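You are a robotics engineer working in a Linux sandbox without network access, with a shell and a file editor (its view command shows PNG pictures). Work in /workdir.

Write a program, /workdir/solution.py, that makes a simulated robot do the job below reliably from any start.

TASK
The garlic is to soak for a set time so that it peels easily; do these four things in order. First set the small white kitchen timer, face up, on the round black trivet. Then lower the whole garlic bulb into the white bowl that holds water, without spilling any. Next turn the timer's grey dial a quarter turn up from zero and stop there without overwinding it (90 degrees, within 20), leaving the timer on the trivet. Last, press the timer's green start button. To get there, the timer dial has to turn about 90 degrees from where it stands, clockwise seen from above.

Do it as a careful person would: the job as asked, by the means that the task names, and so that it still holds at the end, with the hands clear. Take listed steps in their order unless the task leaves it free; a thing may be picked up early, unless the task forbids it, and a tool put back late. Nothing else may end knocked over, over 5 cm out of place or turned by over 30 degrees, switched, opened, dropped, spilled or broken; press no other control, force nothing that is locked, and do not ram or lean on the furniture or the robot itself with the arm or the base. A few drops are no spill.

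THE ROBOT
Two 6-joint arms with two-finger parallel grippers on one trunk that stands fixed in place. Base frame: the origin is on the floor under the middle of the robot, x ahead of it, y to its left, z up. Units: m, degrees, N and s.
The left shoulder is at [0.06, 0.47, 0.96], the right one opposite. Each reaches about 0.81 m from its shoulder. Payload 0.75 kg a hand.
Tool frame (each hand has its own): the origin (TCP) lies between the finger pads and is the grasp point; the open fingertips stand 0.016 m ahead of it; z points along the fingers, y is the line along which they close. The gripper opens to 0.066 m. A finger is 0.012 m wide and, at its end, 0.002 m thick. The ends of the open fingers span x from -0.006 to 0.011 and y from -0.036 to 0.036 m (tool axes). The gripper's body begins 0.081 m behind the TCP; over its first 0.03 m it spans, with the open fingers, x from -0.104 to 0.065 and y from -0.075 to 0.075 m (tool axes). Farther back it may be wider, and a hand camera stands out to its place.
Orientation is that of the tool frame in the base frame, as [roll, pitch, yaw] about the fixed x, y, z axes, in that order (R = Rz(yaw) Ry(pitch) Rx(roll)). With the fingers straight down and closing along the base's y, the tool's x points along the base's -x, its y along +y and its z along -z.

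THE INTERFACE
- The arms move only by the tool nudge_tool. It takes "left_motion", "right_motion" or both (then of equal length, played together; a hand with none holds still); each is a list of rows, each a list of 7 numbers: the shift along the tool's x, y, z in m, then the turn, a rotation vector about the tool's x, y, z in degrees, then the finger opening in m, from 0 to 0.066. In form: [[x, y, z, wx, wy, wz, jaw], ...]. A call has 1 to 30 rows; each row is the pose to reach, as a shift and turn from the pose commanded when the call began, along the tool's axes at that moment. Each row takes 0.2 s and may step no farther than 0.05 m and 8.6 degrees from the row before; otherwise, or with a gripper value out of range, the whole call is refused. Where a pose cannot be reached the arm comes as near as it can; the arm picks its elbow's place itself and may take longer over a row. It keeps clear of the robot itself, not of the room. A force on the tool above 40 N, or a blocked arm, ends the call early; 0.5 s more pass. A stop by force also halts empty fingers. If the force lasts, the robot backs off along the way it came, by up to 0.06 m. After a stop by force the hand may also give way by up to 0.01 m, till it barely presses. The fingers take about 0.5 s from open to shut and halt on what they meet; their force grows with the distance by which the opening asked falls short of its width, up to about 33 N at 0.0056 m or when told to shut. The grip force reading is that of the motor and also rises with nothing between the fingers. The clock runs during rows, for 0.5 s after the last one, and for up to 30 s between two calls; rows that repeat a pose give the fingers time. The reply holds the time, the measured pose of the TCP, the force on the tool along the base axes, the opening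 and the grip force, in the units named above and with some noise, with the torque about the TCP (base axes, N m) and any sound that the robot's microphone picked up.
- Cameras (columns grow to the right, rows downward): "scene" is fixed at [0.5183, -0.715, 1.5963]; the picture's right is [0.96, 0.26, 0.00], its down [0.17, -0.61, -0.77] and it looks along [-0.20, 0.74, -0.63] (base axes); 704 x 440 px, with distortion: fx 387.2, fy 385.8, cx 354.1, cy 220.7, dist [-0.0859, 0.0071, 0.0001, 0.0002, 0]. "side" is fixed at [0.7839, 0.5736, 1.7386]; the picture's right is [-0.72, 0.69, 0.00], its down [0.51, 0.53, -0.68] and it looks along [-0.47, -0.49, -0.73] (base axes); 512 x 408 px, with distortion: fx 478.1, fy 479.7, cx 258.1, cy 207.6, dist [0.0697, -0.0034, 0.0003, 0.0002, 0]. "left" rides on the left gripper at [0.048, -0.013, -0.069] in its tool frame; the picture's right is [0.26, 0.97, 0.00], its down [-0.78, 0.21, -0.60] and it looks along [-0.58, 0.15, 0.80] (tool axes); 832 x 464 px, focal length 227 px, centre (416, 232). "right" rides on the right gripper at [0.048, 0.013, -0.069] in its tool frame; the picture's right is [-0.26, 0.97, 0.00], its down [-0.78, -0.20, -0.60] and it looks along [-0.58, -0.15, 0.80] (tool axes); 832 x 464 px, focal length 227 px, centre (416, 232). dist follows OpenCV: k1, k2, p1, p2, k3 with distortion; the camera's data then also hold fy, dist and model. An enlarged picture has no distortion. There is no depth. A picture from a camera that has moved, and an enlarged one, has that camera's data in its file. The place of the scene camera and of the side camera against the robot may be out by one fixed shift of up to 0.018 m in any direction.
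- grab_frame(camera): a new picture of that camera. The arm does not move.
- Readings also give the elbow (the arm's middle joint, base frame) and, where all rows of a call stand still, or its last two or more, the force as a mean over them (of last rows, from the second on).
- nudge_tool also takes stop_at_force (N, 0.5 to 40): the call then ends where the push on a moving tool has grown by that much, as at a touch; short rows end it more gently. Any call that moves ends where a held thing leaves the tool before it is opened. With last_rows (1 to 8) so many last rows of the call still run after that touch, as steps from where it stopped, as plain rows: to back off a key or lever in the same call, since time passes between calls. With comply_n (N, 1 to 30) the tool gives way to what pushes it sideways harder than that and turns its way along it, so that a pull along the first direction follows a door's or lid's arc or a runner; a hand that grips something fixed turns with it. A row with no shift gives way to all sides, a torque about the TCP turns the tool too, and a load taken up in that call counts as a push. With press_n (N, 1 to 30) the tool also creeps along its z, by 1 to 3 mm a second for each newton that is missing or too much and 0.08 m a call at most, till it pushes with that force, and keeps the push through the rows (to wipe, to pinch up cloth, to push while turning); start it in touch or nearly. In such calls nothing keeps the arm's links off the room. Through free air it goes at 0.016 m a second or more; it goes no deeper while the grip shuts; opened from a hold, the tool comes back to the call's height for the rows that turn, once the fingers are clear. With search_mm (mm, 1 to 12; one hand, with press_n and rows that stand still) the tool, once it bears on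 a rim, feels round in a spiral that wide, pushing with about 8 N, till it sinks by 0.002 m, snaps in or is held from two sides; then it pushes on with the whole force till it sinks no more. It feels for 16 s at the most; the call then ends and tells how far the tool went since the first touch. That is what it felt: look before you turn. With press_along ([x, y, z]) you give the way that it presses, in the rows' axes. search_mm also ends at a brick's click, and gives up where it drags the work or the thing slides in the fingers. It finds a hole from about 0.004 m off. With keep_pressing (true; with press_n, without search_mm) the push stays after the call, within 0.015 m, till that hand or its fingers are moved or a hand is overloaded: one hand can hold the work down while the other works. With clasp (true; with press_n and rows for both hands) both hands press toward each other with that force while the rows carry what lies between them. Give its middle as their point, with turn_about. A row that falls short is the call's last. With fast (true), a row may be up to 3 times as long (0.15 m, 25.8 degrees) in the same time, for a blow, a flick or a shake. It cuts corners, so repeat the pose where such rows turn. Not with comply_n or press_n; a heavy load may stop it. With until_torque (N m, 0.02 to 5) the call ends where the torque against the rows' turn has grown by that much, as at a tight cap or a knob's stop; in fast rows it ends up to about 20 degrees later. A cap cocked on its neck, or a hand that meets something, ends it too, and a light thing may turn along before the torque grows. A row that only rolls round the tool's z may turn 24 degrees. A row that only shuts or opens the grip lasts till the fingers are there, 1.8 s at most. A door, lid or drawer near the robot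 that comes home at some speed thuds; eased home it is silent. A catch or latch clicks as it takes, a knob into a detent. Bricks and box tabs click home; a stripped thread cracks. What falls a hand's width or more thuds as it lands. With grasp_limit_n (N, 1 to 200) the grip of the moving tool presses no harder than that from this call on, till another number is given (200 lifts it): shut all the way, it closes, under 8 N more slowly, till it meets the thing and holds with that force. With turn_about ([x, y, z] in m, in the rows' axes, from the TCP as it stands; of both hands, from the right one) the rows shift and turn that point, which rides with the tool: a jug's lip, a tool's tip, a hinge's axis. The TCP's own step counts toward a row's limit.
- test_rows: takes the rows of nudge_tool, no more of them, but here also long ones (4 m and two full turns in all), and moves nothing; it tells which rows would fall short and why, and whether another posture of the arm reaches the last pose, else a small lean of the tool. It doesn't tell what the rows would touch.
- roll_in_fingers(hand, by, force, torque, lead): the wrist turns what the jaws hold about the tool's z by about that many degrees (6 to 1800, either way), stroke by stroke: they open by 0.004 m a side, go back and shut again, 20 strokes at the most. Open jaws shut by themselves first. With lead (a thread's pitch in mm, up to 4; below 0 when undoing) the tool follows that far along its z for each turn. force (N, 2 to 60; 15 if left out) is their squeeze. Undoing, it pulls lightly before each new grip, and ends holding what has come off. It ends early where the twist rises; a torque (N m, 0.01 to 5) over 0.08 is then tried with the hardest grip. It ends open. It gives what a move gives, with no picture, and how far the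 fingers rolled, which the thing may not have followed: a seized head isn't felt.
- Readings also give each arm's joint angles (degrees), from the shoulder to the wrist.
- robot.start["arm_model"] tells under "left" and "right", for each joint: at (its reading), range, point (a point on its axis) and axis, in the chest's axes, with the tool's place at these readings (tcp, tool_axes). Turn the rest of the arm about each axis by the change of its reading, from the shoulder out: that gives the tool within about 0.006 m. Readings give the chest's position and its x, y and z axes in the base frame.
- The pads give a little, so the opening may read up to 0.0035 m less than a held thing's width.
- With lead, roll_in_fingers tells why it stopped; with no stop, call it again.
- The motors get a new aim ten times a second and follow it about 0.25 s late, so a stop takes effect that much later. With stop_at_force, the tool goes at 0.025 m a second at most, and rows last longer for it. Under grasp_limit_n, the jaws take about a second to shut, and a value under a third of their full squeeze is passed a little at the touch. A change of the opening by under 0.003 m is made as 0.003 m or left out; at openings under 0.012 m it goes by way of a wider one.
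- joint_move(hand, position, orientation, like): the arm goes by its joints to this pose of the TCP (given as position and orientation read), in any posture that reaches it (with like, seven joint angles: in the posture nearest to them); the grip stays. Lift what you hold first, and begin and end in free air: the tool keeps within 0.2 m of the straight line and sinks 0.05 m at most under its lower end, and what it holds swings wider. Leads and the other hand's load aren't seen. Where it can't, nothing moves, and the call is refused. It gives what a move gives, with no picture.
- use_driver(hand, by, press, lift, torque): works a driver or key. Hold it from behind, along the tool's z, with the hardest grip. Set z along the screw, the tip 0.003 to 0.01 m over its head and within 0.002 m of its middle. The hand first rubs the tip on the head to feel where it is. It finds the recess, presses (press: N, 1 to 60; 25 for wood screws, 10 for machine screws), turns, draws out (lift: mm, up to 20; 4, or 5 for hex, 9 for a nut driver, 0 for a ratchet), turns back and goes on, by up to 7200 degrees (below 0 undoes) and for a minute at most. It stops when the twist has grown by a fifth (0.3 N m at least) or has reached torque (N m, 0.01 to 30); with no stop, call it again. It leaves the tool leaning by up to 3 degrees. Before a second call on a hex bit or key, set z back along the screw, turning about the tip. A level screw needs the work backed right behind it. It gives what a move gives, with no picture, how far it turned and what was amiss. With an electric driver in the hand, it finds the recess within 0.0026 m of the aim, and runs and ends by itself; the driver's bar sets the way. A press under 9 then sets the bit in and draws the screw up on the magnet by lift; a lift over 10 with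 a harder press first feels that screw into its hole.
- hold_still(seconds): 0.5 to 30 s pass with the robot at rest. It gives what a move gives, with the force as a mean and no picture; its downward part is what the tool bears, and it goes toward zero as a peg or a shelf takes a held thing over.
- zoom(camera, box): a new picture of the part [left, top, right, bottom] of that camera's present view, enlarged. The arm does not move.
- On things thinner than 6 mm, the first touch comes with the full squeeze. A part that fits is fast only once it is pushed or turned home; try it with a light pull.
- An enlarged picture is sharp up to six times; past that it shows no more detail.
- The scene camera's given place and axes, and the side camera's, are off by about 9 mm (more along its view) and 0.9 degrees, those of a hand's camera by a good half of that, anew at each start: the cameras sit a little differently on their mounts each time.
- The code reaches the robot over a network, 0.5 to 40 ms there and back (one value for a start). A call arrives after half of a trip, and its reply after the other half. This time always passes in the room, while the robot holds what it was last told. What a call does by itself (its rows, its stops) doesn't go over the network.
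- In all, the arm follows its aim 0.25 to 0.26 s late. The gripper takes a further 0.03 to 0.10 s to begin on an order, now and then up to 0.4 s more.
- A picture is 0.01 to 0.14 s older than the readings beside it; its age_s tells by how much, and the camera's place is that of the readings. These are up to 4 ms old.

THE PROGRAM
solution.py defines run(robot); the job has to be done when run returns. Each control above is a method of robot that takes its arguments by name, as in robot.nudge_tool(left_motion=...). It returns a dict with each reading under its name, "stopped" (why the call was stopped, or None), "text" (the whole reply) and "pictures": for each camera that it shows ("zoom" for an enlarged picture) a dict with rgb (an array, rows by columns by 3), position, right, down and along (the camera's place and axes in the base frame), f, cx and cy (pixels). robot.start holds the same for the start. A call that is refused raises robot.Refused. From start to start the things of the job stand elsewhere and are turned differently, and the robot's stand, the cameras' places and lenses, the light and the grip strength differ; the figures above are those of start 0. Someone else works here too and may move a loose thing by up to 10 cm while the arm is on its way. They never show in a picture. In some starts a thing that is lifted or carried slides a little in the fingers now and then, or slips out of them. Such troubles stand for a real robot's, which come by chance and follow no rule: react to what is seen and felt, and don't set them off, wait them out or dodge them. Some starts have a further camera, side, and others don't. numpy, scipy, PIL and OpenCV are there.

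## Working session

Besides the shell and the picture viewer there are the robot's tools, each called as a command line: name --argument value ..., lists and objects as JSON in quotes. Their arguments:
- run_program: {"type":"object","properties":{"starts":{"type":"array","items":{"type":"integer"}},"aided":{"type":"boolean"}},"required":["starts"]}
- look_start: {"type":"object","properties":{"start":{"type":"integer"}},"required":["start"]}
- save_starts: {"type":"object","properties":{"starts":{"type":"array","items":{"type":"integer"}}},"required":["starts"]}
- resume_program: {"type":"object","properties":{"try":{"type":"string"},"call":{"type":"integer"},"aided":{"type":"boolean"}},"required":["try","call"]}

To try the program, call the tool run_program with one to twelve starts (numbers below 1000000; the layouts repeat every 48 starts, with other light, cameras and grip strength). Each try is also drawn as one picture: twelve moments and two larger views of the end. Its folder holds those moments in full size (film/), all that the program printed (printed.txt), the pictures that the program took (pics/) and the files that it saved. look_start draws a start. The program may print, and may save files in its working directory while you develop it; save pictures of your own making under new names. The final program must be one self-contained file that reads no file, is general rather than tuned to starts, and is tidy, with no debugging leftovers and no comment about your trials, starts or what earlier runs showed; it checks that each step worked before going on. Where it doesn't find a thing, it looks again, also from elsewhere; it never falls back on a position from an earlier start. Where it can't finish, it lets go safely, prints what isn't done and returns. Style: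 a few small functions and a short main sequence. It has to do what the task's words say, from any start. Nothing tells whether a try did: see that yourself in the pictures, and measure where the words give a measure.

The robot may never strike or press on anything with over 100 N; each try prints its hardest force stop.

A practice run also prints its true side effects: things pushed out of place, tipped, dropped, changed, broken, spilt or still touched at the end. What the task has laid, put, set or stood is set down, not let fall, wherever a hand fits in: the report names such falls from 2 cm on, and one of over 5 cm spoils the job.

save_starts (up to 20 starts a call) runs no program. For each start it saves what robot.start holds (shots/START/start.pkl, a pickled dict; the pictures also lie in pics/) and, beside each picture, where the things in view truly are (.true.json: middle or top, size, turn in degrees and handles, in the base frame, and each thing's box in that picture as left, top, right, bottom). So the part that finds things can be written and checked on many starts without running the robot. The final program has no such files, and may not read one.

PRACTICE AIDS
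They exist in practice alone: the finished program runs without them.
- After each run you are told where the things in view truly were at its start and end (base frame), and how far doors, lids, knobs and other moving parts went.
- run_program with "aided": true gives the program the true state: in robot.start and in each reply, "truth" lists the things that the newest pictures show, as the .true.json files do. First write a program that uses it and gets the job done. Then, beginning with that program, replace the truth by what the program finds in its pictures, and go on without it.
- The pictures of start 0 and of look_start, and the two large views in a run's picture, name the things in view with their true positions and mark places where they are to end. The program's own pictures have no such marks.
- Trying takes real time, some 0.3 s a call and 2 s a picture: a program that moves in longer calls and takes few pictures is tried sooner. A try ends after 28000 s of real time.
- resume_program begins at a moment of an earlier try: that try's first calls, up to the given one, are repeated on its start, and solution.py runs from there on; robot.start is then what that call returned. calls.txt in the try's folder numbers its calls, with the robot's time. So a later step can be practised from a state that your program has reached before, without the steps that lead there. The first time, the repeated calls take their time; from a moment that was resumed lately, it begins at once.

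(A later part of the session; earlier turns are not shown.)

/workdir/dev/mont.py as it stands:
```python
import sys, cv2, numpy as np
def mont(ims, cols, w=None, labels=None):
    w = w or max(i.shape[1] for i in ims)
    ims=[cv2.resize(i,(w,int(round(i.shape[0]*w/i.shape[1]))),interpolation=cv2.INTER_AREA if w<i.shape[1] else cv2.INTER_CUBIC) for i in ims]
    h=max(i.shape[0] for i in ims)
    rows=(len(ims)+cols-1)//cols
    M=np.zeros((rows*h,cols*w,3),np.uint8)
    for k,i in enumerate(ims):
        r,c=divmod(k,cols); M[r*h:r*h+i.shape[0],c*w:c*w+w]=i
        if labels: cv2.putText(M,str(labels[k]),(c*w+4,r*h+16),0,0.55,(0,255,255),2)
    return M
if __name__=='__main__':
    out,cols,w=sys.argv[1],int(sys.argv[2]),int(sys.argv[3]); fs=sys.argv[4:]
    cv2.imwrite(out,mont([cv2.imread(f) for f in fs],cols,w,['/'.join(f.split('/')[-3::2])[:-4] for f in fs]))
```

```bash
cd /workdir && ls && wc -l src/*.py && cat src/a_seeing.py
```

```text
dev
pics
runs
shots
solution.py
src
start0
  338 src/a_seeing.py
  186 src/b_arms.py
  113 src/c_job.py
  199 src/d_steps.py
   63 src/z_dev.py
  899 total
"""Sets the timer on the trivet, soaks the garlic, winds the dial a quarter turn and presses start.

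The fixed cameras tell roughly where things are. The hand cameras, calibrated on the fingers, guide
the hands by fitting models of the things to their outlines. Lengths in m, angles in degrees.
"""
import cv2
import numpy as np
from scipy.ndimage import maximum_filter
from scipy.optimize import least_squares
from scipy.spatial.transform import Rotation


class Setback(Exception):
    """An attempt at a step has gone wrong."""


# ---------------------------------------------------------------- geometry

UP = np.array([0.0, 0.0, 1.0])


def frame(place=(0, 0, 0), turn=np.eye(3)):
    pose = np.eye(4)
    pose[:3, :3], pose[:3, 3] = turn, place
    return pose


def euler(order, *angles):
    return Rotation.from_euler(order, angles, degrees=True).as_matrix().reshape(3, 3)


def level(place, heading=0):
    return frame(place, euler("Z", heading))


def put(pose, points):
    return points @ pose[:3, :3].T + pose[:3, 3]


def bearing(vector):
    return np.degrees(np.arctan2(vector[..., 1], vector[..., 0]))


def wrap(angle):
    return (angle + 180) % 360 - 180


def tilt(pose):
    return np.degrees(np.arccos(min(pose[2, 2], 1)))


def apart(a, b):
    """Horizontal distance between two poses."""
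    return np.linalg.norm(a[:2, 3] - b[:2, 3])


def rings(centre, *profile, count=24):
    """Points round an upright axis, one ring for each (radius, height) of the profile."""
    a = np.arange(count) * 2 * np.pi / count
    return np.vstack([np.c_[centre[0] + r * np.cos(a), centre[1] + r * np.sin(a), np.full(count, z)]
                      for r, z in profile])


def grid(xs, ys, z):
    return np.stack(np.broadcast_arrays(xs[:, None], ys[None, :], z), axis=-1)


# ---------------------------------------------------------------- the things
# A model is a list of convex parts: (points, picture channel, +1 if brighter inside, edge samples).

COUNTER = 0.92
WORK_AREA = np.array([[0.2, -0.6], [0.84, 0.7]])
TRIVET_TOP, TRIVET_RADIUS, BAR_PITCH = COUNTER + 0.018, 0.09, 0.0205
BOWL_RIM, BOWL_RADIUS, BOWL_FLOOR = COUNTER + 0.068, 0.075, COUNTER + 0.011
BOWL = [(rings((0, 0), (BOWL_RADIUS, 0), count=48), "grey", 1, 96)]
GARLIC_MIDDLE, GARLIC_RADIUS = COUNTER + 0.02, 0.0273
GARLIC = [(rings((0, 0), *[(GARLIC_RADIUS * np.cos(a), 0.0215 * np.sin(a)) for a in np.linspace(-1.4, 1.4, 11)]),
           "grey", 1, 60)]

# The timer's frame lies in the middle of its face, with y towards the display, where the dial points at zero.
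TIMER_HEIGHT = 0.022
DIAL, DISC_TOP, RIDGE_TOP = np.array([-0.014, -0.018, 0]), 0.0046, 0.016
BUTTON = np.array([0.021, -0.02, 0.0046])
CASE = np.vstack([rings((x, y), (0.001, 0), (0.0046, -0.0016), (0.0062, -0.0054), (0.0062, -0.0166), (0.0046, -0.0204),
                        count=12) for x in (-0.0313, 0.0313) for y in (-0.0388, 0.0388)])
TIMER = [(CASE, "grey", 1, 120),
         (rings(BUTTON, (0.0075, 0), (0.0075, BUTTON[2])), "green", 1, 24),
         (rings(DIAL, (0.0159, 0), (0.0159, DISC_TOP)), "grey", -1, 40),
         (np.array([(x, y, 0) for x in (-0.0258, 0.0258) for y in (0.0152, 0.0369)]), "green", 1, 40)]

# A finger, from its tip back, as cross-sections: z, and the spans in x and y. The hand's frame lies between the tips.
FINGER = [(0, (-0.0049, 0.005), (-0.0001, 0.0016)), (-0.028, (-0.0147, 0.0104), (0.0026, 0.0143)),
          (-0.061, (-0.03, 0.02), (0.003, 0.034)), (-0.096, (-0.064, 0.02), (0, 0.075))]
TIP = frame((0.0036, 0, 0.016))


def fingers(gap, sections=FINGER):
    return [np.array([(x, side * (gap / 2 + y), z) for z, xs, ys in sections for x in xs for y in ys])
            for side in (-1, 1)]


# ---------------------------------------------------------------- seeing

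def photo(robot, camera, box=None):
    if box:
        return robot.zoom(camera=camera, box=box)["pictures"]["zoom"]
    return robot.grab_frame(camera=camera)["pictures"][camera]


def camera_pose(picture):
    return frame(picture["position"], np.transpose([picture[axis] for axis in ("right", "down", "along")]))


class View:
    """A picture with its camera. What the hand itself hides is blanked out."""

    def __init__(self, picture, camera=None, hidden=()):
        self.camera = camera_pose(picture) if camera is None else camera
        self.eye = self.camera[:3, 3]
        self.focal = np.array([picture["f"], picture.get("fy", picture["f"])])
        self.centre = np.array([picture["cx"], picture["cy"]]) - 0.5
        self.k1, self.k2 = picture.get("dist", (0, 0))[:2]
        blank = np.zeros(picture["rgb"].shape[:2], np.uint8)
        for points in hidden:
            cv2.fillConvexPoly(blank, cv2.convexHull(np.int32(self.pixels(points))), 1)
        self.rgb = np.where(cv2.dilate(blank, np.ones((7, 7)))[..., None], np.nan, np.float32(picture["rgb"]))
        self.grey = self.rgb.mean(axis=2)
        self.log = 40 * np.log(self.grey + 10)
        self.green = self.rgb[..., 1] - self.rgb[..., ::2].mean(axis=2)

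    def stretch(self, flat):
        r2 = np.minimum((flat ** 2).sum(axis=-1, keepdims=True), 2)
        return 1 + self.k1 * r2 + self.k2 * r2 ** 2

    def pixels(self, points):
        local = (points - self.eye) @ self.camera[:3, :3]
        flat = local[..., :2] / np.maximum(local[..., 2:], 0.005)
        return flat * self.stretch(flat) * self.focal + self.centre

    def at_height(self, pixel, z):
        flat = seen = (pixel - self.centre) / self.focal
        for _ in range(4):
            flat = seen / self.stretch(flat)
        ray = self.camera[:3, :3] @ np.append(flat, 1)
        return self.eye + ray * (z - self.eye[2]) / min(ray[2], -1e-3)

    def scale(self, point):
        """Pixels to the metre at a point."""
        return self.focal[0] / max((point - self.eye) @ self.camera[:3, 2], 0.03)

    def shade(self, points, image=None):
        return sample(self.log if image is None else image, self.pixels(points))


def sample(image, pixels):
    flat = np.float32(pixels).reshape(len(pixels), -1, 2)
    values = cv2.remap(image, flat, None, cv2.INTER_LINEAR, borderValue=(np.nan,) * 3)
    return values.reshape(pixels.shape[:-1] + image.shape[2:])


def outline(view, points, pose, count):
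    """Evenly spaced model points on a convex part's silhouette, and their outward normals in the picture."""
    pixels = view.pixels(put(pose, points))
    hull = cv2.convexHull(np.float32(pixels), returnPoints=False)[:, 0]
    hull = np.append(hull, hull[0])
    sides = np.diff(pixels[hull], axis=0)
    run = np.append(0, np.cumsum(np.linalg.norm(sides, axis=1) + 1e-9))
    spots = (np.arange(count) + 0.5) * run[-1] / count
    normals = sides @ [[0, -1], [1, 0]] / np.diff(run)[:, None]
    return (np.transpose([np.interp(spots, run, axis) for axis in points[hull].T]),
            normals[np.searchsorted(run, spots) - 1])


def edges(view, part, pose, reach):
    """A part's visible outline points, their normals, the edges found within reach, and which of these are clear."""
    points, channel, sign, count = part
    points, normals = outline(view, points, pose, count)
    pixels = view.pixels(put(pose, points))
    steps = np.arange(-reach - 1, reach + 1.01, 0.5)
    across = pixels[:, None] + steps[:, None] * normals[:, None]
    along = (normals @ [[0, 1], [-1, 0]])[:, None]
    profile = sign * np.mean([sample(getattr(view, channel), across + k * along) for k in (-1, 0, 1)], axis=0)
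    drop, steps = profile[:, :-4] - profile[:, 4:], steps[2:-2]
    seen = np.isfinite(drop[:, len(steps) // 2])
    drop = np.nan_to_num(drop)
    best = np.argmax(drop * (1 - 0.4 * (steps / reach) ** 2), axis=1)
    peak = drop[np.arange(count), best]
    weight = np.maximum(drop - 0.6 * peak[:, None], 0) * (abs(steps - steps[best, None]) <= 2) + 1e-9
    found = pixels + normals * (weight @ steps / weight.sum(axis=1))[:, None]
    clear = peak > max(1.5, 0.2 * np.percentile(peak, 85))
    return points[seen], normals[seen], found[seen], clear[seen]


def fit(view, model, guess, slack, search, tolerance):
    """Moves a model onto the picture's edges. Gives its pose, and for each part the shares seen and matched."""
    def moved(change):
        return guess @ frame(change[:3], Rotation.from_rotvec(change[3:]).as_matrix())

    def misfit(change, points, normals, found):
        return ((view.pixels(put(moved(change), points)) - found) * normals).sum(axis=1)

    scale, change, prior = view.scale(guess[:3, 3]), np.zeros(6), 1 / np.square(slack)
    for reach in np.maximum(np.geomspace(search, tolerance, 8) * scale, 2):
        parts = [edges(view, part, moved(change), reach) for part in model]
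        *match, clear = map(np.concatenate, zip(*parts))
        for _ in range(3):
            error = misfit(change, *match)
            slope = np.array([misfit(change + 1e-5 * unit, *match) - error for unit in np.eye(6)]) / 1e-5
            weighted = slope * clear / ((reach / 4) ** 2 + error ** 2)
            change -= np.linalg.solve(weighted @ slope.T + np.diag(prior), weighted @ error + prior * change)
    hits = [(abs(misfit(change, *match)) < reach / 2) & clear for *match, clear in parts]
    seen = np.array([len(hit) / part[3] for hit, part in zip(hits, model)])
    return moved(change), seen, np.array([hit.sum() / max(len(hit), 1) for hit in hits])


def search_area(near, z, step):
    low, high = WORK_AREA if near is None else (near[:2, 3] - 0.16, near[:2, 3] + 0.16)
    return grid(np.arange(low[0], high[0], step), np.arange(low[1], high[1], step), z)


def timer_guesses(view):
    """For each green spot of the button's size, the timer pose that best explains what surrounds it."""
    spots = grid(np.arange(-0.052, 0.053, 0.004), np.arange(-0.06, 0.061, 0.004), 0).reshape(-1, 3)
    white = (abs(spots[:, :2]) < (0.0375, 0.045)).all(axis=1) & (np.linalg.norm(spots - DIAL, axis=1) > 0.016)
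    turns = [level((0, 0, 0), heading) @ frame(-BUTTON) for heading in range(0, 360, 6)]
    around = np.array([put(turn, spots) for turn in turns])
    green = view.rgb[..., 1] - view.rgb[..., ::2].max(axis=2) > 0.1 * view.grey + 4
    _, _, stats, middles = cv2.connectedComponentsWithStats(np.uint8(green))
    for area, middle in zip(stats[1:, 4], middles[1:]):
        for base in (COUNTER, TRIVET_TOP):
            button = view.at_height(middle, base + TIMER_HEIGHT + BUTTON[2])
            if 0.25 < area / (np.pi * (0.0075 * view.scale(button)) ** 2) < 3:
                shades = np.ma.masked_invalid(view.shade(button + around))
                shades -= shades.mean(axis=1, keepdims=True)
                likeness = ((shades * white).sum(axis=1) / (shades.std(axis=1) + 1)).filled(0) / white.sum()
                if likeness.max() > 0.4:
                    yield frame(button) @ turns[likeness.argmax()]


def find_timer(view, near=None):
    best, best_score = None, 0
    for guess in [*timer_guesses(view)] + ([] if near is None else [near]):
        pose, seen, matched = fit(view, TIMER, guess, [0.015] * 3 + [0.08] * 3, 0.012, 0.0012)
        score = seen * matched @ [3, 1, 1, 1]
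        if score > best_score and seen[0] > 0.25 and matched[0] > 0.6 and matched[1:].sum() > 1.3:
            best, best_score = pose, score
    return best


def dial_angle(view, timer):
    """How far clockwise from zero the white mark on the dial's ridge points; None if it can't be made out."""
    angles = np.arange(-30, 300)
    strips = grid(np.array([-0.0024, 0, 0.0024]), np.arange(0.005, 0.0135, 0.001), RIDGE_TOP)
    left, mark, right = view.shade(np.array([put(timer @ level(DIAL, -a), strips) for a in angles])).swapaxes(0, 1)
    contrast = np.nan_to_num(np.median(mark - np.maximum(left, right), axis=1))
    best = angles[contrast.argmax()]
    weight = np.maximum(contrast - contrast.max() / 2, 0) * (abs(angles - best) < 15)
    return weight @ angles / weight.sum() if contrast.max() > 4 else None


def find_trivet(view, near=None):
    """Matches the ring and its bars, at every turn, to the picture as seen from above."""
    area = search_area(near, TRIVET_TOP, 0.002)
    area = grid(*[np.arange(axis[0] - 0.1, axis[-1] + 0.1, 0.002) for axis in (area[:, 0, 0], area[0, :, 1])], TRIVET_TOP)
    top = view.shade(area)
    seen = np.float32(top < np.nanmedian(top[np.isfinite(top)] if np.isfinite(top).any() else 0) + 32)
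    smooth = [cv2.GaussianBlur(np.nan_to_num(top) * seen, (0, 0), s) / (cv2.GaussianBlur(seen, (0, 0), s) + 1e-6)
              for s in (0.8, 4)]
    detail = np.tanh((smooth[0] - smooth[1]) / 4) * seen
    spots = grid(*[np.arange(-0.1, 0.101, 0.002)] * 2, 0)
    radius = np.linalg.norm(spots, axis=2)
    rim = np.cos((radius - 0.0865) * 2 * np.pi / BAR_PITCH) * (abs(radius - 0.0865) < BAR_PITCH / 2)
    best, best_score = None, 0
    for angle in np.radians(np.arange(0, 180, 4)):
        bars = np.cos(spots @ (np.cos(angle), np.sin(angle), 0) * 2 * np.pi / BAR_PITCH) * (radius < 0.078)
        template = np.float32(bars + 1.5 * rim)
        score = cv2.matchTemplate(detail, template, cv2.TM_CCORR) / abs(template).sum()
        if score.max() > best_score:
            best_score, spot = score.max(), np.unravel_index(score.argmax(), score.shape)
            best = frame(area[50:, 50:][spot])
    DBG.append(best_score)
    return best if best_score > 0.2 else None


def round_guesses(view, near, z, radius, flat):
    """The likeliest places for a white ball, or a flat white disc, of this radius over the dark counter."""
    area = search_area(near, z, 0.005)
    facing = UP if flat else view.eye - area
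    u = np.cross(facing, (1, 0, 0))
    u, v = (w / np.linalg.norm(w, axis=-1, keepdims=True) for w in (u, np.cross(facing, u)))
    score = 0
    for angle in np.arange(20) * np.pi / 10:
        out = np.cos(angle) * u + np.sin(angle) * v
        step = view.shade(area + (radius - 0.007) * out) - view.shade(area + (radius + 0.008) * out)
        score = score + np.nan_to_num(np.tanh(step / 15)) / 20
    steep = np.linalg.norm(view.eye - area, axis=2) < 2.4 * (view.eye[2] - z)
    peaks = (score == maximum_filter(score, 9)) & (score > 0.2) & steep
    return [frame(place) for place in area[peaks][np.argsort(-score[peaks])[:5]]]


def find_garlic(view, near=None):
    for guess in round_guesses(view, near, GARLIC_MIDDLE, GARLIC_RADIUS, flat=False):
        pose, seen, matched = fit(view, GARLIC, guess, [0.01, 0.01, 0.002] + [0.001] * 3, 0.012, 0.004)
        if seen > 0.85 and matched > 0.85:
            return pose
    return None


def blueness(view, points):
    colour = view.shade(points, view.rgb) + 1
    return (colour[:, 2] - colour[:, 0]) / colour.mean(axis=1)


def find_bowl(view, near=None):
    """The bowl with water: a white rim, and a ring inside it that is bluer than the wall."""
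    for guess in round_guesses(view, near, BOWL_RIM, BOWL_RADIUS, flat=True):
        pose, seen, matched = fit(view, BOWL, guess, [0.01, 0.01, 0.004] + [0.03] * 3, 0.015, 0.003)
        if seen > (0.6 if near is None else 0.25) and matched > 0.85 and abs(pose[2, 3] - BOWL_RIM) < 0.018:
            outside, wall, water = (put(pose, rings((0, 0), ring, count=60))
                                    for ring in ((0.095, 0), (0.068, -0.004), (0.044, -0.028)))
            tint = np.nanpercentile(blueness(view, water), 70) - np.nanmedian(blueness(view, wall))
            if tint > 0.015 and np.nanmedian(view.shade(wall) - view.shade(outside)) > 15:
                return pose
    return None


def find_fingers(view, hand, gap):
    """Where the hand appears to be, going by its dark fingertips against a light background."""
    model = [(points, "log", -1, 60) for points in fingers(gap, FINGER[:2])]
    points, normals = map(np.vstack, zip(*[outline(view, part[0], hand, 40) for part in model]))
    steps = np.arange(-0.021, 0.0211, 0.0015)
    shifts = np.reshape([grid(steps, steps, z) for z in steps], (-1, 1, 3))
    pixels = view.pixels(put(hand, points + shifts))
    contrast = sample(view.log, pixels + 3 * normals) - sample(view.log, pixels - 3 * normals)
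    guess = hand @ frame(shifts[np.nansum(np.tanh(contrast / 20), axis=1).argmax(), 0])
    pose, _, matched = fit(view, model, guess, [0.005] * 6, 0.0025, 0.0006)
    DBG.append(matched)
    return pose if matched.min() > 0.53 else None
```

```bash
cd /workdir && cat src/b_arms.py src/c_job.py
```

```text
# ---------------------------------------------------------------- moving

UPPER_ARM, ELBOW_OFFSET, FOREARM, HAND, LONGEST_SPAN = 0.3059, 11.31, 0.3, 0.2, 0.597
FRICTION = np.array([0.17, 0.95, 0.45, 0.15, 0.3, 0.2])  # how far each joint trails its command
STIFFNESS = np.radians([80, 80, 80, 40, 20, 10])  # N m per degree
DOWN = np.diag([-1.0, 1, -1])
OPEN = 0.066


def hand_pose(tips, heading, lean, roll=0):
    """The fingers point down, leaning towards the heading, and close across it."""
    return frame(tips, euler("ZYX", heading, -lean, roll) @ DOWN)


def backed(pose, distance):
    return pose @ frame((0, 0, -distance))


def raised(pose, height):
    return frame(height * UP) @ pose


def gap_between(a, b):
    """The shift and the turn from one pose to another, along the first one's axes."""
    step = np.linalg.inv(a) @ b
    return step[:3, 3], Rotation.from_matrix(step[:3, :3]).as_rotvec(degrees=True)


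class Arm:
    """An arm that makes up for the friction and sag of its joints and for the errors of its readings."""

    def __init__(self, robot, side):
        self.robot, self.side, self.reply, self.jaw = robot, side, robot.start, OPEN
        self.shoulder = np.array([0.06, 0.47 if side == "left" else -0.47, 0.96])
        self.home = hand_pose(self.shoulder + (0.24, 0, 0.22), 0, 0)
        self.mount, self.wrist_error, self.plumb_lines = np.eye(4), np.zeros(3), []
        self.way, self.sag, self.friction = np.zeros(6), np.zeros(6), FRICTION
        self.command = self.led(self.joints(self.read))

    @property
    def read(self):
        return frame(self.reply[f"{self.side}_position"], euler("xyz", *self.reply[f"{self.side}_orientation"])) @ TIP

    @property
    def pose(self):
        return self.skewed(self.read, self.wrist_error)

    @property
    def gap(self):
        return self.reply[f"{self.side}_finger_gap"]

    def wrist(self, pose):
        return put(pose, -TIP[:3, 3] - HAND * UP) - self.shoulder

    def tcp(self, joints):
        upper, fore = (euler("ZY", joints[0], joints[1] + bend) for bend in (ELBOW_OFFSET, joints[2]))
        turn = fore @ euler("ZYZ", *joints[3:])
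        return frame(self.shoulder + (UPPER_ARM * upper + FOREARM * fore + HAND * turn)[:, 2], turn)

    def joints(self, pose):
        wrist = self.wrist(pose)
        span = min(np.linalg.norm(wrist), LONGEST_SPAN + 0.004)
        slope = np.degrees(np.arctan2(np.hypot(*wrist[:2]), wrist[2]))
        upper, fore = (np.degrees(np.arccos((a * a + span * span - b * b) / (2 * a * span)))
                       for a, b in ((UPPER_ARM, FOREARM), (FOREARM, UPPER_ARM)))
        twist = Rotation.from_matrix(euler("ZY", bearing(wrist), slope + fore).T @ pose[:3, :3])
        return np.array([bearing(wrist), slope - upper - ELBOW_OFFSET, upper + fore + ELBOW_OFFSET,
                         *twist.as_euler("ZYZ", degrees=True)])

    def skewed(self, read, wrist_error):
        return frame(read[:3, 3], self.tcp(self.joints(read) + np.r_[0, 0, 0, wrist_error])[:3, :3])

    def as_read(self, pose):
        read = pose
        for _ in range(2):
            read = pose @ np.linalg.inv(self.skewed(read, self.wrist_error)) @ read
        return read

    def reaches(self, pose):
        if not 0.25 < np.linalg.norm(self.wrist(pose)) < LONGEST_SPAN + 0.01:
            return False
        read = self.as_read(pose)
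        *_, twist, bend, roll = abs(self.joints(read))
        return np.linalg.norm(self.wrist(read)) < LONGEST_SPAN and 20 < bend < 120 and max(twist, roll) < 160

    def outwards(self, point):
        return bearing(point - self.shoulder)

    def led(self, joints):
        """The command that takes the joints there, given the way each one is turning."""
        reach = np.hypot(*(self.tcp(joints) @ frame(-HAND * UP))[:2, 3] - self.shoulder[:2])
        load = np.array([0, reach - 0.33, 0, 0, 0, 0])
        return joints + self.sag - 4.2 * load + self.way * (self.friction + 1.6 * load)

    def pushing(self, joints, force):
        """How far beyond the joints the command has to lie for the hand to press straight down."""
        rise = np.array([(self.tcp(joints + step) - self.tcp(joints)) @ TIP for step in 0.01 * np.eye(6)])[:, 2, 3]
        return -force * rise / np.radians(0.01) / STIFFNESS

    def path(self, goal, pace):
        """Joint angles along a straight line, with the heading swinging through the outward direction."""
        ends = []
        for pose in (self.pose, goal):
            heading, lean, roll = Rotation.from_matrix(pose[:3, :3] @ DOWN).as_euler("ZYX", degrees=True)
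            outwards = self.outwards(pose[:3, 3])
            ends.append(np.array([*pose[:3, 3], outwards + wrap(heading - outwards), -lean, roll]))
        change = ends[1] - ends[0]
        count = int(max(np.linalg.norm(change[:3]), np.linalg.norm(change[3:]) / 200) / pace) + 1
        return [self.joints(self.as_read(hand_pose(spot[:3], *spot[3:]))) for spot in np.linspace(*ends, count + 1)[1:]]

    def send(self, commands, **options):
        """Plays joint commands as rows, split into as many steps and calls as the limits ask for."""
        rows = [self.command]
        for command in commands:
            shift, turn = map(np.linalg.norm, gap_between(self.tcp(rows[-1]), self.tcp(command)))
            rows += list(np.linspace(rows[-1], command, int(max(shift / 0.045, turn / 7.5)) + 2)[1:])
        for first in range(1, len(rows), 30):
            batch = rows[first:first + 30]
            motion = [np.r_[(*gap_between(self.tcp(self.command), self.tcp(row)), self.jaw)].tolist() for row in batch]
            self.reply = self.robot.nudge_tool(**{f"{self.side}_motion": motion}, **options)
            self.command = self.led(self.joints(self.read)) if self.reply["stopped"] else batch[-1]
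            if self.reply["stopped"]:
                raise Setback(f"the {self.side} arm was stopped: {self.reply['stopped']}")

    def move(self, goal, pace=0.025, push=0):
        """One straight move, of `pace` per row. In free air, the distance it falls short is learnt."""
        commands, anchor = [], self.joints(self.read)
        for joints in self.path(goal, pace):
            turning = abs(joints - anchor) > 0.06
            self.way = np.where(turning, np.sign(joints - anchor), self.way)
            anchor = np.where(turning, joints, anchor)
            commands.append(self.led(joints) + (self.pushing(joints, push) if push else 0))
        self.send(commands + commands[-1:])
        if not push:
            miss = np.clip(joints - self.joints(self.read), -1.5, 1.5)
            self.sag = self.sag + 0.75 * miss
            self.friction = np.clip(self.friction + 0.25 * self.way * miss, 0, 2.5 * FRICTION)

    def settle(self, goal, pace=0.025, within=0.002):
        for _ in range(4):
            self.move(goal, pace)
            shift, turn = map(np.linalg.norm, gap_between(self.pose, goal))
            if shift < within and turn < 1:
                return
        if shift > within + 0.004:
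            raise Setback(f"the {self.side} hand stays {shift:.3f} m short of its goal")

    def grip(self, jaw, **options):
        self.jaw = jaw
        self.send([self.command] * 3, **options)

    def park(self):
        if apart(self.pose, self.home) > 0.03 or self.pose[2, 3] < self.home[2, 3] - 0.03:
            self.move(self.home, pace=0.035)

    def view(self, box=None, hidden=()):
        """What the hand's camera sees now, or a part of that enlarged."""
        picture = photo(self.robot, self.side, box)
        camera = self.pose @ self.mount @ np.linalg.inv(self.read) @ camera_pose(picture)
        self.last_view = View(picture, camera, [put(self.pose, finger) for finger in fingers(self.gap)] + list(hidden))
        return self.last_view

    def calibrate(self):
        """Finds how the camera sits on the hand, by holding the fingers up against the wall."""
        for heading, lean in ((0, 65), (-25, 65), (25, 65), (0, 80)):
            self.move(hand_pose(self.shoulder + (0.33, 0, 0.35), heading, lean), pace=0.035)
            seen = find_fingers(View(photo(self.robot, self.side)), self.read, self.gap)
            if seen is not None:
                self.mount = np.linalg.inv(seen) @ self.read
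                break
        self.park()

    def level_by(self, thing):
        """Learns the wrist's errors from a thing that lies level, and gives the thing's corrected pose."""
        in_hand = np.linalg.inv(self.pose) @ thing
        if tilt(thing) < (4 if self.plumb_lines else 10):
            self.plumb_lines.append((self.read, in_hand[:3, 2]))

            def misfit(error):
                leans = [(self.skewed(read, error)[:3, :3] @ up)[:2] for read, up in self.plumb_lines[-6:]]
                return np.append(np.degrees(leans), error / 5)

            self.wrist_error = least_squares(misfit, self.wrist_error, loss="soft_l1").x
        return self.pose @ in_hand


# ---------------------------------------------------------------- finding and approaching

# For each thing: its finder, the height of its frame, and the radius and top that the hands keep clear of.
THINGS = {"timer": (find_timer, COUNTER + TIMER_HEIGHT, 0.059, 0.017), "trivet": (find_trivet, TRIVET_TOP, 0.09, 0),
          "garlic": (find_garlic, GARLIC_MIDDLE, 0.028, 0.031), "bowl": (find_bowl, BOWL_RIM, 0.075, 0)}
BODY = np.vstack([grid(np.linspace(-0.108, 0.062, 7), np.linspace(-0.075, 0.075, 7), -0.097).reshape(-1, 3),
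                  grid(np.array([-0.02, 0.02]), np.array([-0.06, 0.06]), -0.05).reshape(-1, 3), [(0.058, 0, -0.08)]])
LEANS = range(0, 56, 4)
APPROACH = (0.06, 0.022)


def awkwardness(arm, pose):
    """How far a pose is from an upright hand that faces outwards on a bent arm."""
    swing = wrap(bearing(pose[:3, 1]) - 90 - arm.outwards(pose[:3, 3]))
    stretch = max(np.linalg.norm(arm.wrist(pose)) - 0.545, 0)
    return np.degrees(np.arccos(min(-pose[2, 2], 1))) + (swing / 20) ** 2 + 800 * stretch


class Kitchen:
    """The robot's two arms, and where it last saw each thing."""

    def __init__(self, robot):
        self.robot, self.places, self.started = robot, {}, False
        self.arms = [Arm(robot, side) for side in ("left", "right")]
        self.cameras = [camera for camera in ("scene", "side") if camera in robot.start["pictures"]]
        for name in THINGS:
            for camera in self.cameras:
                if name not in self.places:
                    self.spot(View(robot.start["pictures"][camera]), name)

    def spot(self, view, name):
        """Looks for a thing from afar, where its height tells its distance better than its size does."""
        finder, height = THINGS[name][:2]
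        pose = finder(view)
        if pose is not None:
            self.places[name] = level(view.at_height(view.pixels(pose[:3, 3]), height), bearing(pose[:3, 0]))
        return pose is not None

    def search(self, name):
        """Notes one likely place after another: the last known, those in the fixed cameras, those seen from above."""
        yield name in self.places
        for arm in self.arms:
            arm.park()
        for camera in self.cameras:
            yield self.spot(View(photo(self.robot, camera)), name)
        for arm in self.arms:
            for heading in -np.sign(arm.shoulder[1]) * np.array([45, 20, -5]):
                self.take(arm).move(hand_pose(put(level(arm.shoulder, heading), np.array([0.37, 0, 0.26])), heading, 8))
                yield self.spot(arm.view(), name)

    def look(self, arm, name, view=None):
        """Looks for a thing near its last place with a hand's camera; gives how far off that place it is."""
        before = self.places[name]
        pose = THINGS[name][0](view or arm.view(), before)
        if pose is None:
            return np.inf
        self.places[name] = arm.level_by(pose) if name == "timer" else pose
        return apart(pose, before)

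    def locate(self, name):
        """Brings a hand's camera over a thing and finds it exactly; gives that arm."""
        for _ in filter(None, self.search(name)):
            for _ in range(3):
                place = self.places[name][:3, 3]
                arm, poses = self.choose((arm, [backed(hand_pose(place, arm.outwards(place), lean), 0.07 + THINGS[name][2])])
                                         for arm in self.arms for lean in LEANS if lean >= 16)
                self.take(arm).move(poses[0])
                off = self.look(arm, name)
                if off < 0.025:
                    return arm
                if off == np.inf:
                    break
        self.places.pop(name, None)
        raise Setback(f"the {name} can't be found")

    def clear(self, pose):
        body = put(pose, BODY)
        for name, place in self.places.items():
            radius, top = THINGS[name][2:]
            offset = body - place[:3, 3]
            if ((np.linalg.norm(offset[:, :2], axis=1) < radius + 0.015) & (offset[:, 2] < top + 0.005)).any():
                return False
        return body[:, 2].min() > COUNTER + 0.015

    def choose(self, plans):
        """The least awkward feasible one of these plans, each an arm and its poses, with an optional added cost."""
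        plans = [(np.mean([awkwardness(arm, pose) for pose in poses]) + sum(cost), arm, poses)
                 for arm, poses, *cost in plans]
        for cost, arm, poses in sorted(plans, key=lambda plan: plan[0]):
            if all(arm.reaches(pose) and self.clear(pose) for pose in poses):
                return arm, poses
        raise Setback("no hand can reach there")

    def take(self, arm):
        """Gets the other arm out of this one's way."""
        for other in self.arms:
            if other is not arm:
                other.park()
        return arm

    def approach(self, arm, name, goal, jaw):
        """Homes in along the fingers on a pose that goes with a thing, looking at the thing on the way."""
        on_thing = np.linalg.inv(self.places[name]) @ goal
        for distance in APPROACH:
            self.take(arm).move(backed(self.places[name] @ on_thing, distance))
            if self.look(arm, name) > distance / 3 + 0.005:
                raise Setback(f"the {name} is not where it was")
        arm.grip(jaw)
        arm.move(backed(self.places[name] @ on_thing, 0.007), pace=0.008)
        arm.settle(self.places[name] @ on_thing, pace=0.004)
        return arm.pose
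```

```bash
cd /workdir && cat src/d_steps.py src/z_dev.py dev/build.py dev/show.py; ls runs
```

```text
# ---------------------------------------------------------------- the four steps

RIDGE_WIDTHS = (0.007, 0.03)  # taken by its sides, or by its ends
QUARTER_TURN = 90


def ridge_grip(timer, angle, quarter, lean, along=0):
    """The pose that holds the ridge of a dial wound to this angle, from one of its four sides."""
    height = DISC_TOP + 0.002 + 0.005 * np.sin(np.radians(lean))
    return timer @ level(DIAL, -angle) @ hand_pose((0, 0 if quarter % 2 else along, height), 90 * (quarter + 1), lean)


def take_ridge(kitchen, arm, goal, angle):
    """Shuts the fingers on the dial's ridge, and gives the pose in which they hold it."""
    ridge = (kitchen.places["timer"] @ level(DIAL, -angle))[:3, 1]
    width = RIDGE_WIDTHS[round(abs(ridge @ goal[:3, 1]))]
    pose = kitchen.approach(arm, "timer", goal, width + 0.016)
    arm.grip(0, grasp_limit_n=200)
    if not width - 0.0045 < arm.gap < width + 0.003:
        raise Setback("the fingers have missed the dial")
    return pose


def winding_plans(kitchen, timer, angle):
    for arm in kitchen.arms:
        for quarter in range(4):
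            for lean in LEANS:
                poses = [ridge_grip(timer, a, quarter, lean) for a in np.linspace(angle, QUARTER_TURN, 3)]
                yield arm, poses + [backed(poses[0], APPROACH[0])], 30 * (quarter % 2)


def carrying_plans(kitchen, timer, angle, trivet):
    """Ways to carry the timer by its dial, and to set it down at a heading at which the dial can be wound."""
    for heading in range(0, 360, 15):
        goal = level(trivet[:3, 3] * (1, 1, 0) + (0, 0, TRIVET_TOP + TIMER_HEIGHT), heading)
        try:
            winder, poses = kitchen.choose(winding_plans(kitchen, goal, angle))
            cost = awkwardness(winder, poses[0]) + awkwardness(winder, poses[2])
        except Setback:
            cost = 400
        for arm in kitchen.arms:
            for quarter in range(4):
                for lean in LEANS:
                    poses = [ridge_grip(place, angle, quarter, lean, along=0.008) for place in (timer, goal)]
                    above = [raised(pose, TRIVET_TOP + 0.04 - place[2, 3]) for pose, place in zip(poses, (timer, goal))]
                    yield arm, poses + above + [backed(poses[0], APPROACH[0])], cost / 2 + 30 * (quarter % 2)


def timer_on_trivet(kitchen):
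    kitchen.locate("trivet")
    kitchen.angle = read_dial(kitchen)
    timer, trivet = kitchen.places["timer"], kitchen.places["trivet"]
    return apart(timer, trivet) < 0.028 and tilt(timer) < 5


def read_dial(kitchen):
    """How far the dial is wound, from an enlarged picture."""
    for _ in range(2):
        arm = kitchen.locate("timer")
        corners = arm.last_view.pixels(put(kitchen.places["timer"], 1.3 * CASE))
        view = arm.view(box=np.r_[corners.min(axis=0), corners.max(axis=0)].clip(0, (832, 464) * 2).astype(int).tolist())
        angle = dial_angle(view, kitchen.places["timer"]) if kitchen.look(arm, "timer", view) < 0.01 else None
        if angle is not None:
            return angle
    raise Setback("the dial can't be read")


def carry_timer(kitchen):
    angle = kitchen.angle
    arm, (pick, place, *_) = kitchen.choose(carrying_plans(kitchen, kitchen.places["timer"], angle, kitchen.places["trivet"]))
    pick = take_ridge(kitchen, arm, pick, angle)
    width = arm.gap
    in_hand = np.linalg.inv(pick) @ kitchen.places["timer"]
    arm.move(raised(pick, place[2, 3] - pick[2, 3] + 0.022), pace=0.008)
    kitchen.places["timer"] = arm.pose @ in_hand
    kitchen.look(arm, "timer")
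    arm.move(raised(place, 0.022), pace=0.015)
    kitchen.places["timer"] = arm.pose @ in_hand
    kitchen.look(arm, "timer")
    kitchen.look(arm, "trivet", arm.view(hidden=[put(kitchen.places["timer"], CASE)]))
    arm.move(raised(place, 0.012), pace=0.005)
    arm.move(place, pace=0.004, push=3)
    arm.grip(width + 0.018)
    kitchen.places["timer"] = arm.pose @ in_hand
    arm.move(backed(arm.pose, 0.05), pace=0.012)
    arm.grip(OPEN)


def garlic_in_bowl(kitchen):
    kitchen.locate("bowl")
    return kitchen.soaked


def carry_garlic(kitchen):
    kitchen.locate("garlic")
    garlic, bowl = kitchen.places["garlic"], kitchen.places["bowl"]

    def over_bowl(arm, height):
        place = np.append(kitchen.places["bowl"][:2, 3], height + GARLIC_MIDDLE - COUNTER)
        return backed(hand_pose(place, arm.outwards(place), 18), -0.011)

    def plans():
        for arm in kitchen.arms:
            for swing in range(-60, 61, 20):
                for lean in LEANS:
                    pick = backed(hand_pose(garlic[:3, 3], arm.outwards(garlic[:3, 3]) + swing, lean), -0.011)
                    yield arm, [pick, backed(pick, 0.085), raised(pick, 0.085), over_bowl(arm, BOWL_RIM + 0.018)], abs(lean - 18)

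    arm, (pick, *_) = kitchen.choose(plans())
    pick = kitchen.approach(arm, "garlic", pick, OPEN)
    arm.grip(0, grasp_limit_n=18)
    if arm.gap < 0.04:
        raise Setback("the fingers have missed the garlic")
    arm.move(raised(pick, 0.085), pace=0.012)
    arm.settle(over_bowl(arm, BOWL_RIM + 0.018), pace=0.015, within=0.004)
    kitchen.look(arm, "bowl")
    arm.settle(over_bowl(arm, BOWL_RIM), pace=0.01, within=0.004)
    arm.settle(over_bowl(arm, BOWL_FLOOR + 0.012), pace=0.006, within=0.003)
    arm.move(over_bowl(arm, BOWL_FLOOR + 0.002), pace=0.004, push=0.5)
    arm.grip(OPEN)
    arm.move(backed(arm.pose, 0.09), pace=0.01)
    kitchen.soaked = True
    del kitchen.places["garlic"]


def dial_wound(kitchen):
    kitchen.angle = read_dial(kitchen)
    return abs(kitchen.angle - QUARTER_TURN) < 8


def wind_dial(kitchen):
    angle = kitchen.angle
    arm, (start, *_) = kitchen.choose(winding_plans(kitchen, kitchen.places["timer"], angle))
    start = take_ridge(kitchen, arm, start, angle)
    width = arm.gap
    axis = level(put(kitchen.places["timer"], DIAL))
    end = axis @ level((0, 0, 0), angle - QUARTER_TURN) @ np.linalg.inv(axis) @ start
    arm.move(raised(start, -0.001), push=10)
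    arm.move(end, pace=0.015, push=10)
    arm.move(arm.pose, push=0.1)
    arm.grip(width + 0.018)
    arm.move(backed(arm.pose, 0.05), pace=0.012)
    arm.grip(OPEN)


def started(kitchen):
    return kitchen.started


def press_start(kitchen):
    timer = kitchen.places["timer"]
    button = put(timer, BUTTON)
    arm, (above, *_) = kitchen.choose((arm, [hand_pose(button + 0.006 * UP, arm.outwards(button) + swing, lean)])
                                      for arm in kitchen.arms for swing in range(-60, 61, 20) for lean in LEANS)
    above = kitchen.approach(arm, "timer", above, 0)
    for push in (0.5, 2, 4, 7, 11, 16, 22, 28):
        arm.move(raised(above, -0.009), pace=0.004, push=push)
        if "click" in arm.reply["text"]:
            print([k for k in arm.reply if not k.startswith(("left", "right"))])
            break
    arm.move(backed(above, 0.05), pace=0.012)
    arm.grip(OPEN)
    kitchen.started = True


STEPS = [("set the timer on the trivet", timer_on_trivet, carry_timer),
         ("lower the garlic into the water", garlic_in_bowl, carry_garlic),
         ("wind the dial a quarter turn", dial_wound, wind_dial),
         ("press the start button", started, press_start)]


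def complete(kitchen, is_done, action):
    for _ in range(4):
        try:
            if is_done(kitchen):
                return True
            action(kitchen)
        except Setback as setback:
            print(f"Trying again: {setback}.")
            for arm in kitchen.arms:
                if arm.pose[2, 3] < 1.05:
                    arm.grip(OPEN)
                    arm.move(backed(arm.pose, 0.05), pace=0.012)
    return False


def run(robot):
    kitchen = Kitchen(robot)
    kitchen.soaked = False
    for arm in kitchen.arms:
        arm.calibrate()
    for number, (_, is_done, action) in enumerate(STEPS):
        if not complete(kitchen, is_done, action):
            print("Not done:", "; ".join(name for name, *_ in STEPS[number:]))
            break
    for arm in kitchen.arms:
        arm.park()


# ================= dev tail
import pickle, traceback, warnings, re
np.set_printoptions(precision=1, suppress=True, linewidth=200)
DBG, LOG, TRUTH = [], [], {}
NAMES = {"timer": "kitchen timer", "trivet": "trivet", "garlic": "garlic bulb", "bowl": "cereal bowl"}
class Spy:
    def __init__(s, robot):
        s.robot, s.start, s.n = robot, robot.start, 0
        s.note(robot.start)
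    def note(s, r):
        for t in r.get("truth") or []: TRUTH[t["name"]] = t
    def __getattr__(s, k):
        f = getattr(s.robot, k)
        if k == "Refused": return f
        def call(**kw):
            r = f(**kw); s.n += 1; s.note(r); s.last = r
            extra = [l for l in r["text"].split("\n") if re.search("sound|hear|click|beep|thud|microph|stopp|short|reach", l)]
            if extra or r["stopped"]: print("   !!", s.n, r["stopped"], extra)
            return r
        return call
_move, _look, _grip, _view, _dial, _run, _choose, _spot = Arm.move, Kitchen.look, Arm.grip, Arm.view, dial_angle, run, Kitchen.choose, Kitchen.spot
def desc(arm, p):
    h, l, r = Rotation.from_matrix(p[:3, :3] @ DOWN).as_euler("ZYX", degrees=True)
    return f"{(p[:3,3]*1000).round().astype(int)} sw{wrap(h-arm.outwards(p[:3,3])):.0f} ln{-l:.0f}"
def move(s, goal, *a, **k):
    try: _move(s, goal, *a, **k)
    finally:
        print(f"{s.robot.n:3d} {s.side[0]} move {desc(s, goal)} err {(s.pose-goal)[:3,3]*1000} {np.linalg.norm(gap_between(s.pose, goal)[1]):.1f} F {np.array(s.reply[s.side+'_contact_force']).round()} gap {s.gap*1000:.1f}", k.get("push", ""))
        LOG.append(dict(n=s.robot.n, side=s.side, cmd=s.command, way=s.way, q=s.joints(s.read), qd=s.joints(s.as_read(goal)), push=k.get("push", 0), r={a: b for a, b in s.reply.items() if a.startswith(s.side)}))
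def grip(s, jaw, **k):
    _grip(s, jaw, **k); print(f"{s.robot.n:3d} {s.side[0]} grip {jaw*1000:.0f} -> {s.gap*1000:.1f} {s.reply[s.side+'_finger_force']}N")
def terr(k, name):
    p, t = k.places[name], TRUTH.get(NAMES[name])
    out = f"{(p[:3,3]*1000).round().astype(int)} tilt {tilt(p):.1f}"
    if name == "timer": out += f" yaw {bearing(p[:3,0]):.0f}"
    if t: out += f" true-err {(p[:2,3]-t['centre'][:2])*1000}" + (f" {wrap(bearing(p[:3,0])-t['yaw']):.1f}" if name == "timer" else "")
    return out
def look(k, arm, name, *a, **kw):
    DBG.clear(); off = _look(k, arm, name, *a, **kw)
    print(f"{k.robot.n:3d} {arm.side[0]} look {name} off {off*1000:.1f} {terr(k, name)}", f"wr {arm.wrist_error}" if name == "timer" else np.round(DBG, 2).tolist())
    LOG[-1].update(name=name, off=off, place=k.places[name]); return off
def spot(k, view, name):
    ok = _spot(k, view, name); print("spot", name, ok and terr(k, name)); return ok
def view(s, *a, **k):
    v = _view(s, *a, **k); pic = dict(list(s.robot.last["pictures"].values())[0])
    pic["rgb"] = cv2.imencode(".png", pic["rgb"])[1]
    LOG.append(dict(n=s.robot.n, side=s.side, pic=pic, camera=v.camera, pose=s.pose, gap=s.gap, truth=dict(TRUTH), places=dict(KITCHEN[0].places))); return v
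def dial_angle(v, t):
    a = _dial(v, t); print("    dial", a if a is None else round(a, 1), {k: x for k, x in TRUTH.get("timer dial", {}).items() if k in ("now", "yaw")}); return a
KITCHEN = []
_init = Kitchen.__init__
def init(k, robot): KITCHEN.append(k); _init(k, robot)
Arm.move, Kitchen.look, Arm.grip, Arm.view, Kitchen.spot, Kitchen.__init__ = move, look, grip, view, spot, init
import sys, io
def run(robot):
    out, sys.stdout = sys.stdout, open("trace.txt", "w")
    try: _run(Spy(robot))
    except Exception: print(traceback.format_exc())
    sys.stdout.close(); sys.stdout = out
    print("\n".join(l.rstrip() for l in open("trace.txt") if re.match("Try|Not|Trace|\\w*Error|   !!", l))[:1200])
    pickle.dump(LOG, open("log.pkl", "wb"))
import sys
parts=['a_seeing','b_arms','c_job','d_steps']
s=''.join(open(f'/workdir/src/{p}.py').read() for p in parts)
if 'dev' in sys.argv: s+=open('/workdir/src/z_dev.py').read()
open(sys.argv[1],'w').write(s)
import sys,pickle,cv2,numpy as np,glob; sys.path.insert(0,'/workdir/dev')
from mont import mont
import sol
def load(run):
    L=pickle.load(open(f'/workdir/runs/{run}/log.pkl','rb'))
    L=[e for e in L if 'pic' in e]
    for e in L: e['pic']['rgb']=cv2.imdecode(e['pic']['rgb'],1)
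    return L
def view(e): return sol.View(e['pic'],e['camera'],[sol.put(e['pose'],f) for f in sol.fingers(e['gap'])])
def draw(e):
    im=e['pic']['rgb'][...,::-1].copy(); v=view(e); n=e.get('name')
    if n:
        M={'timer':sol.TIMER,'garlic':sol.GARLIC,'bowl':sol.BOWL,'trivet':[(sol.rings((0,0),(.09,0)),)]}[n]
        for p in M: cv2.polylines(im,[cv2.convexHull(np.int32(v.pixels(sol.put(e['place'],p[0]))*16))],True,(0,0,255) if e['off']>1 else (0,255,0),1,cv2.LINE_AA,4)
    return im
if __name__=='__main__':
    ims=[];lab=[]
    for a in sys.argv[3:]:
        run,ns=a.split(':'); L=load(run)
        for n in map(int,ns.split(',')):
            e=[e for e in L if e['n']==n][0]; ims.append(draw(e)); lab.append(f"{run[4:]} {n} {e.get('name')}")
    cv2.imwrite('/workdir/pics/m1.png',mont(ims,int(sys.argv[1]),int(sys.argv[2]),lab))
003_start0
004_start0
005_start1
005_start2
005_start5
005_start9
006_start10
006_start17
006_start24
006_start29
006_start3
006_start33
006_start4
006_start6
007_start0
008_start0
009_start0
010_start0
010_start5
011_start10
011_start24
011_start5
```

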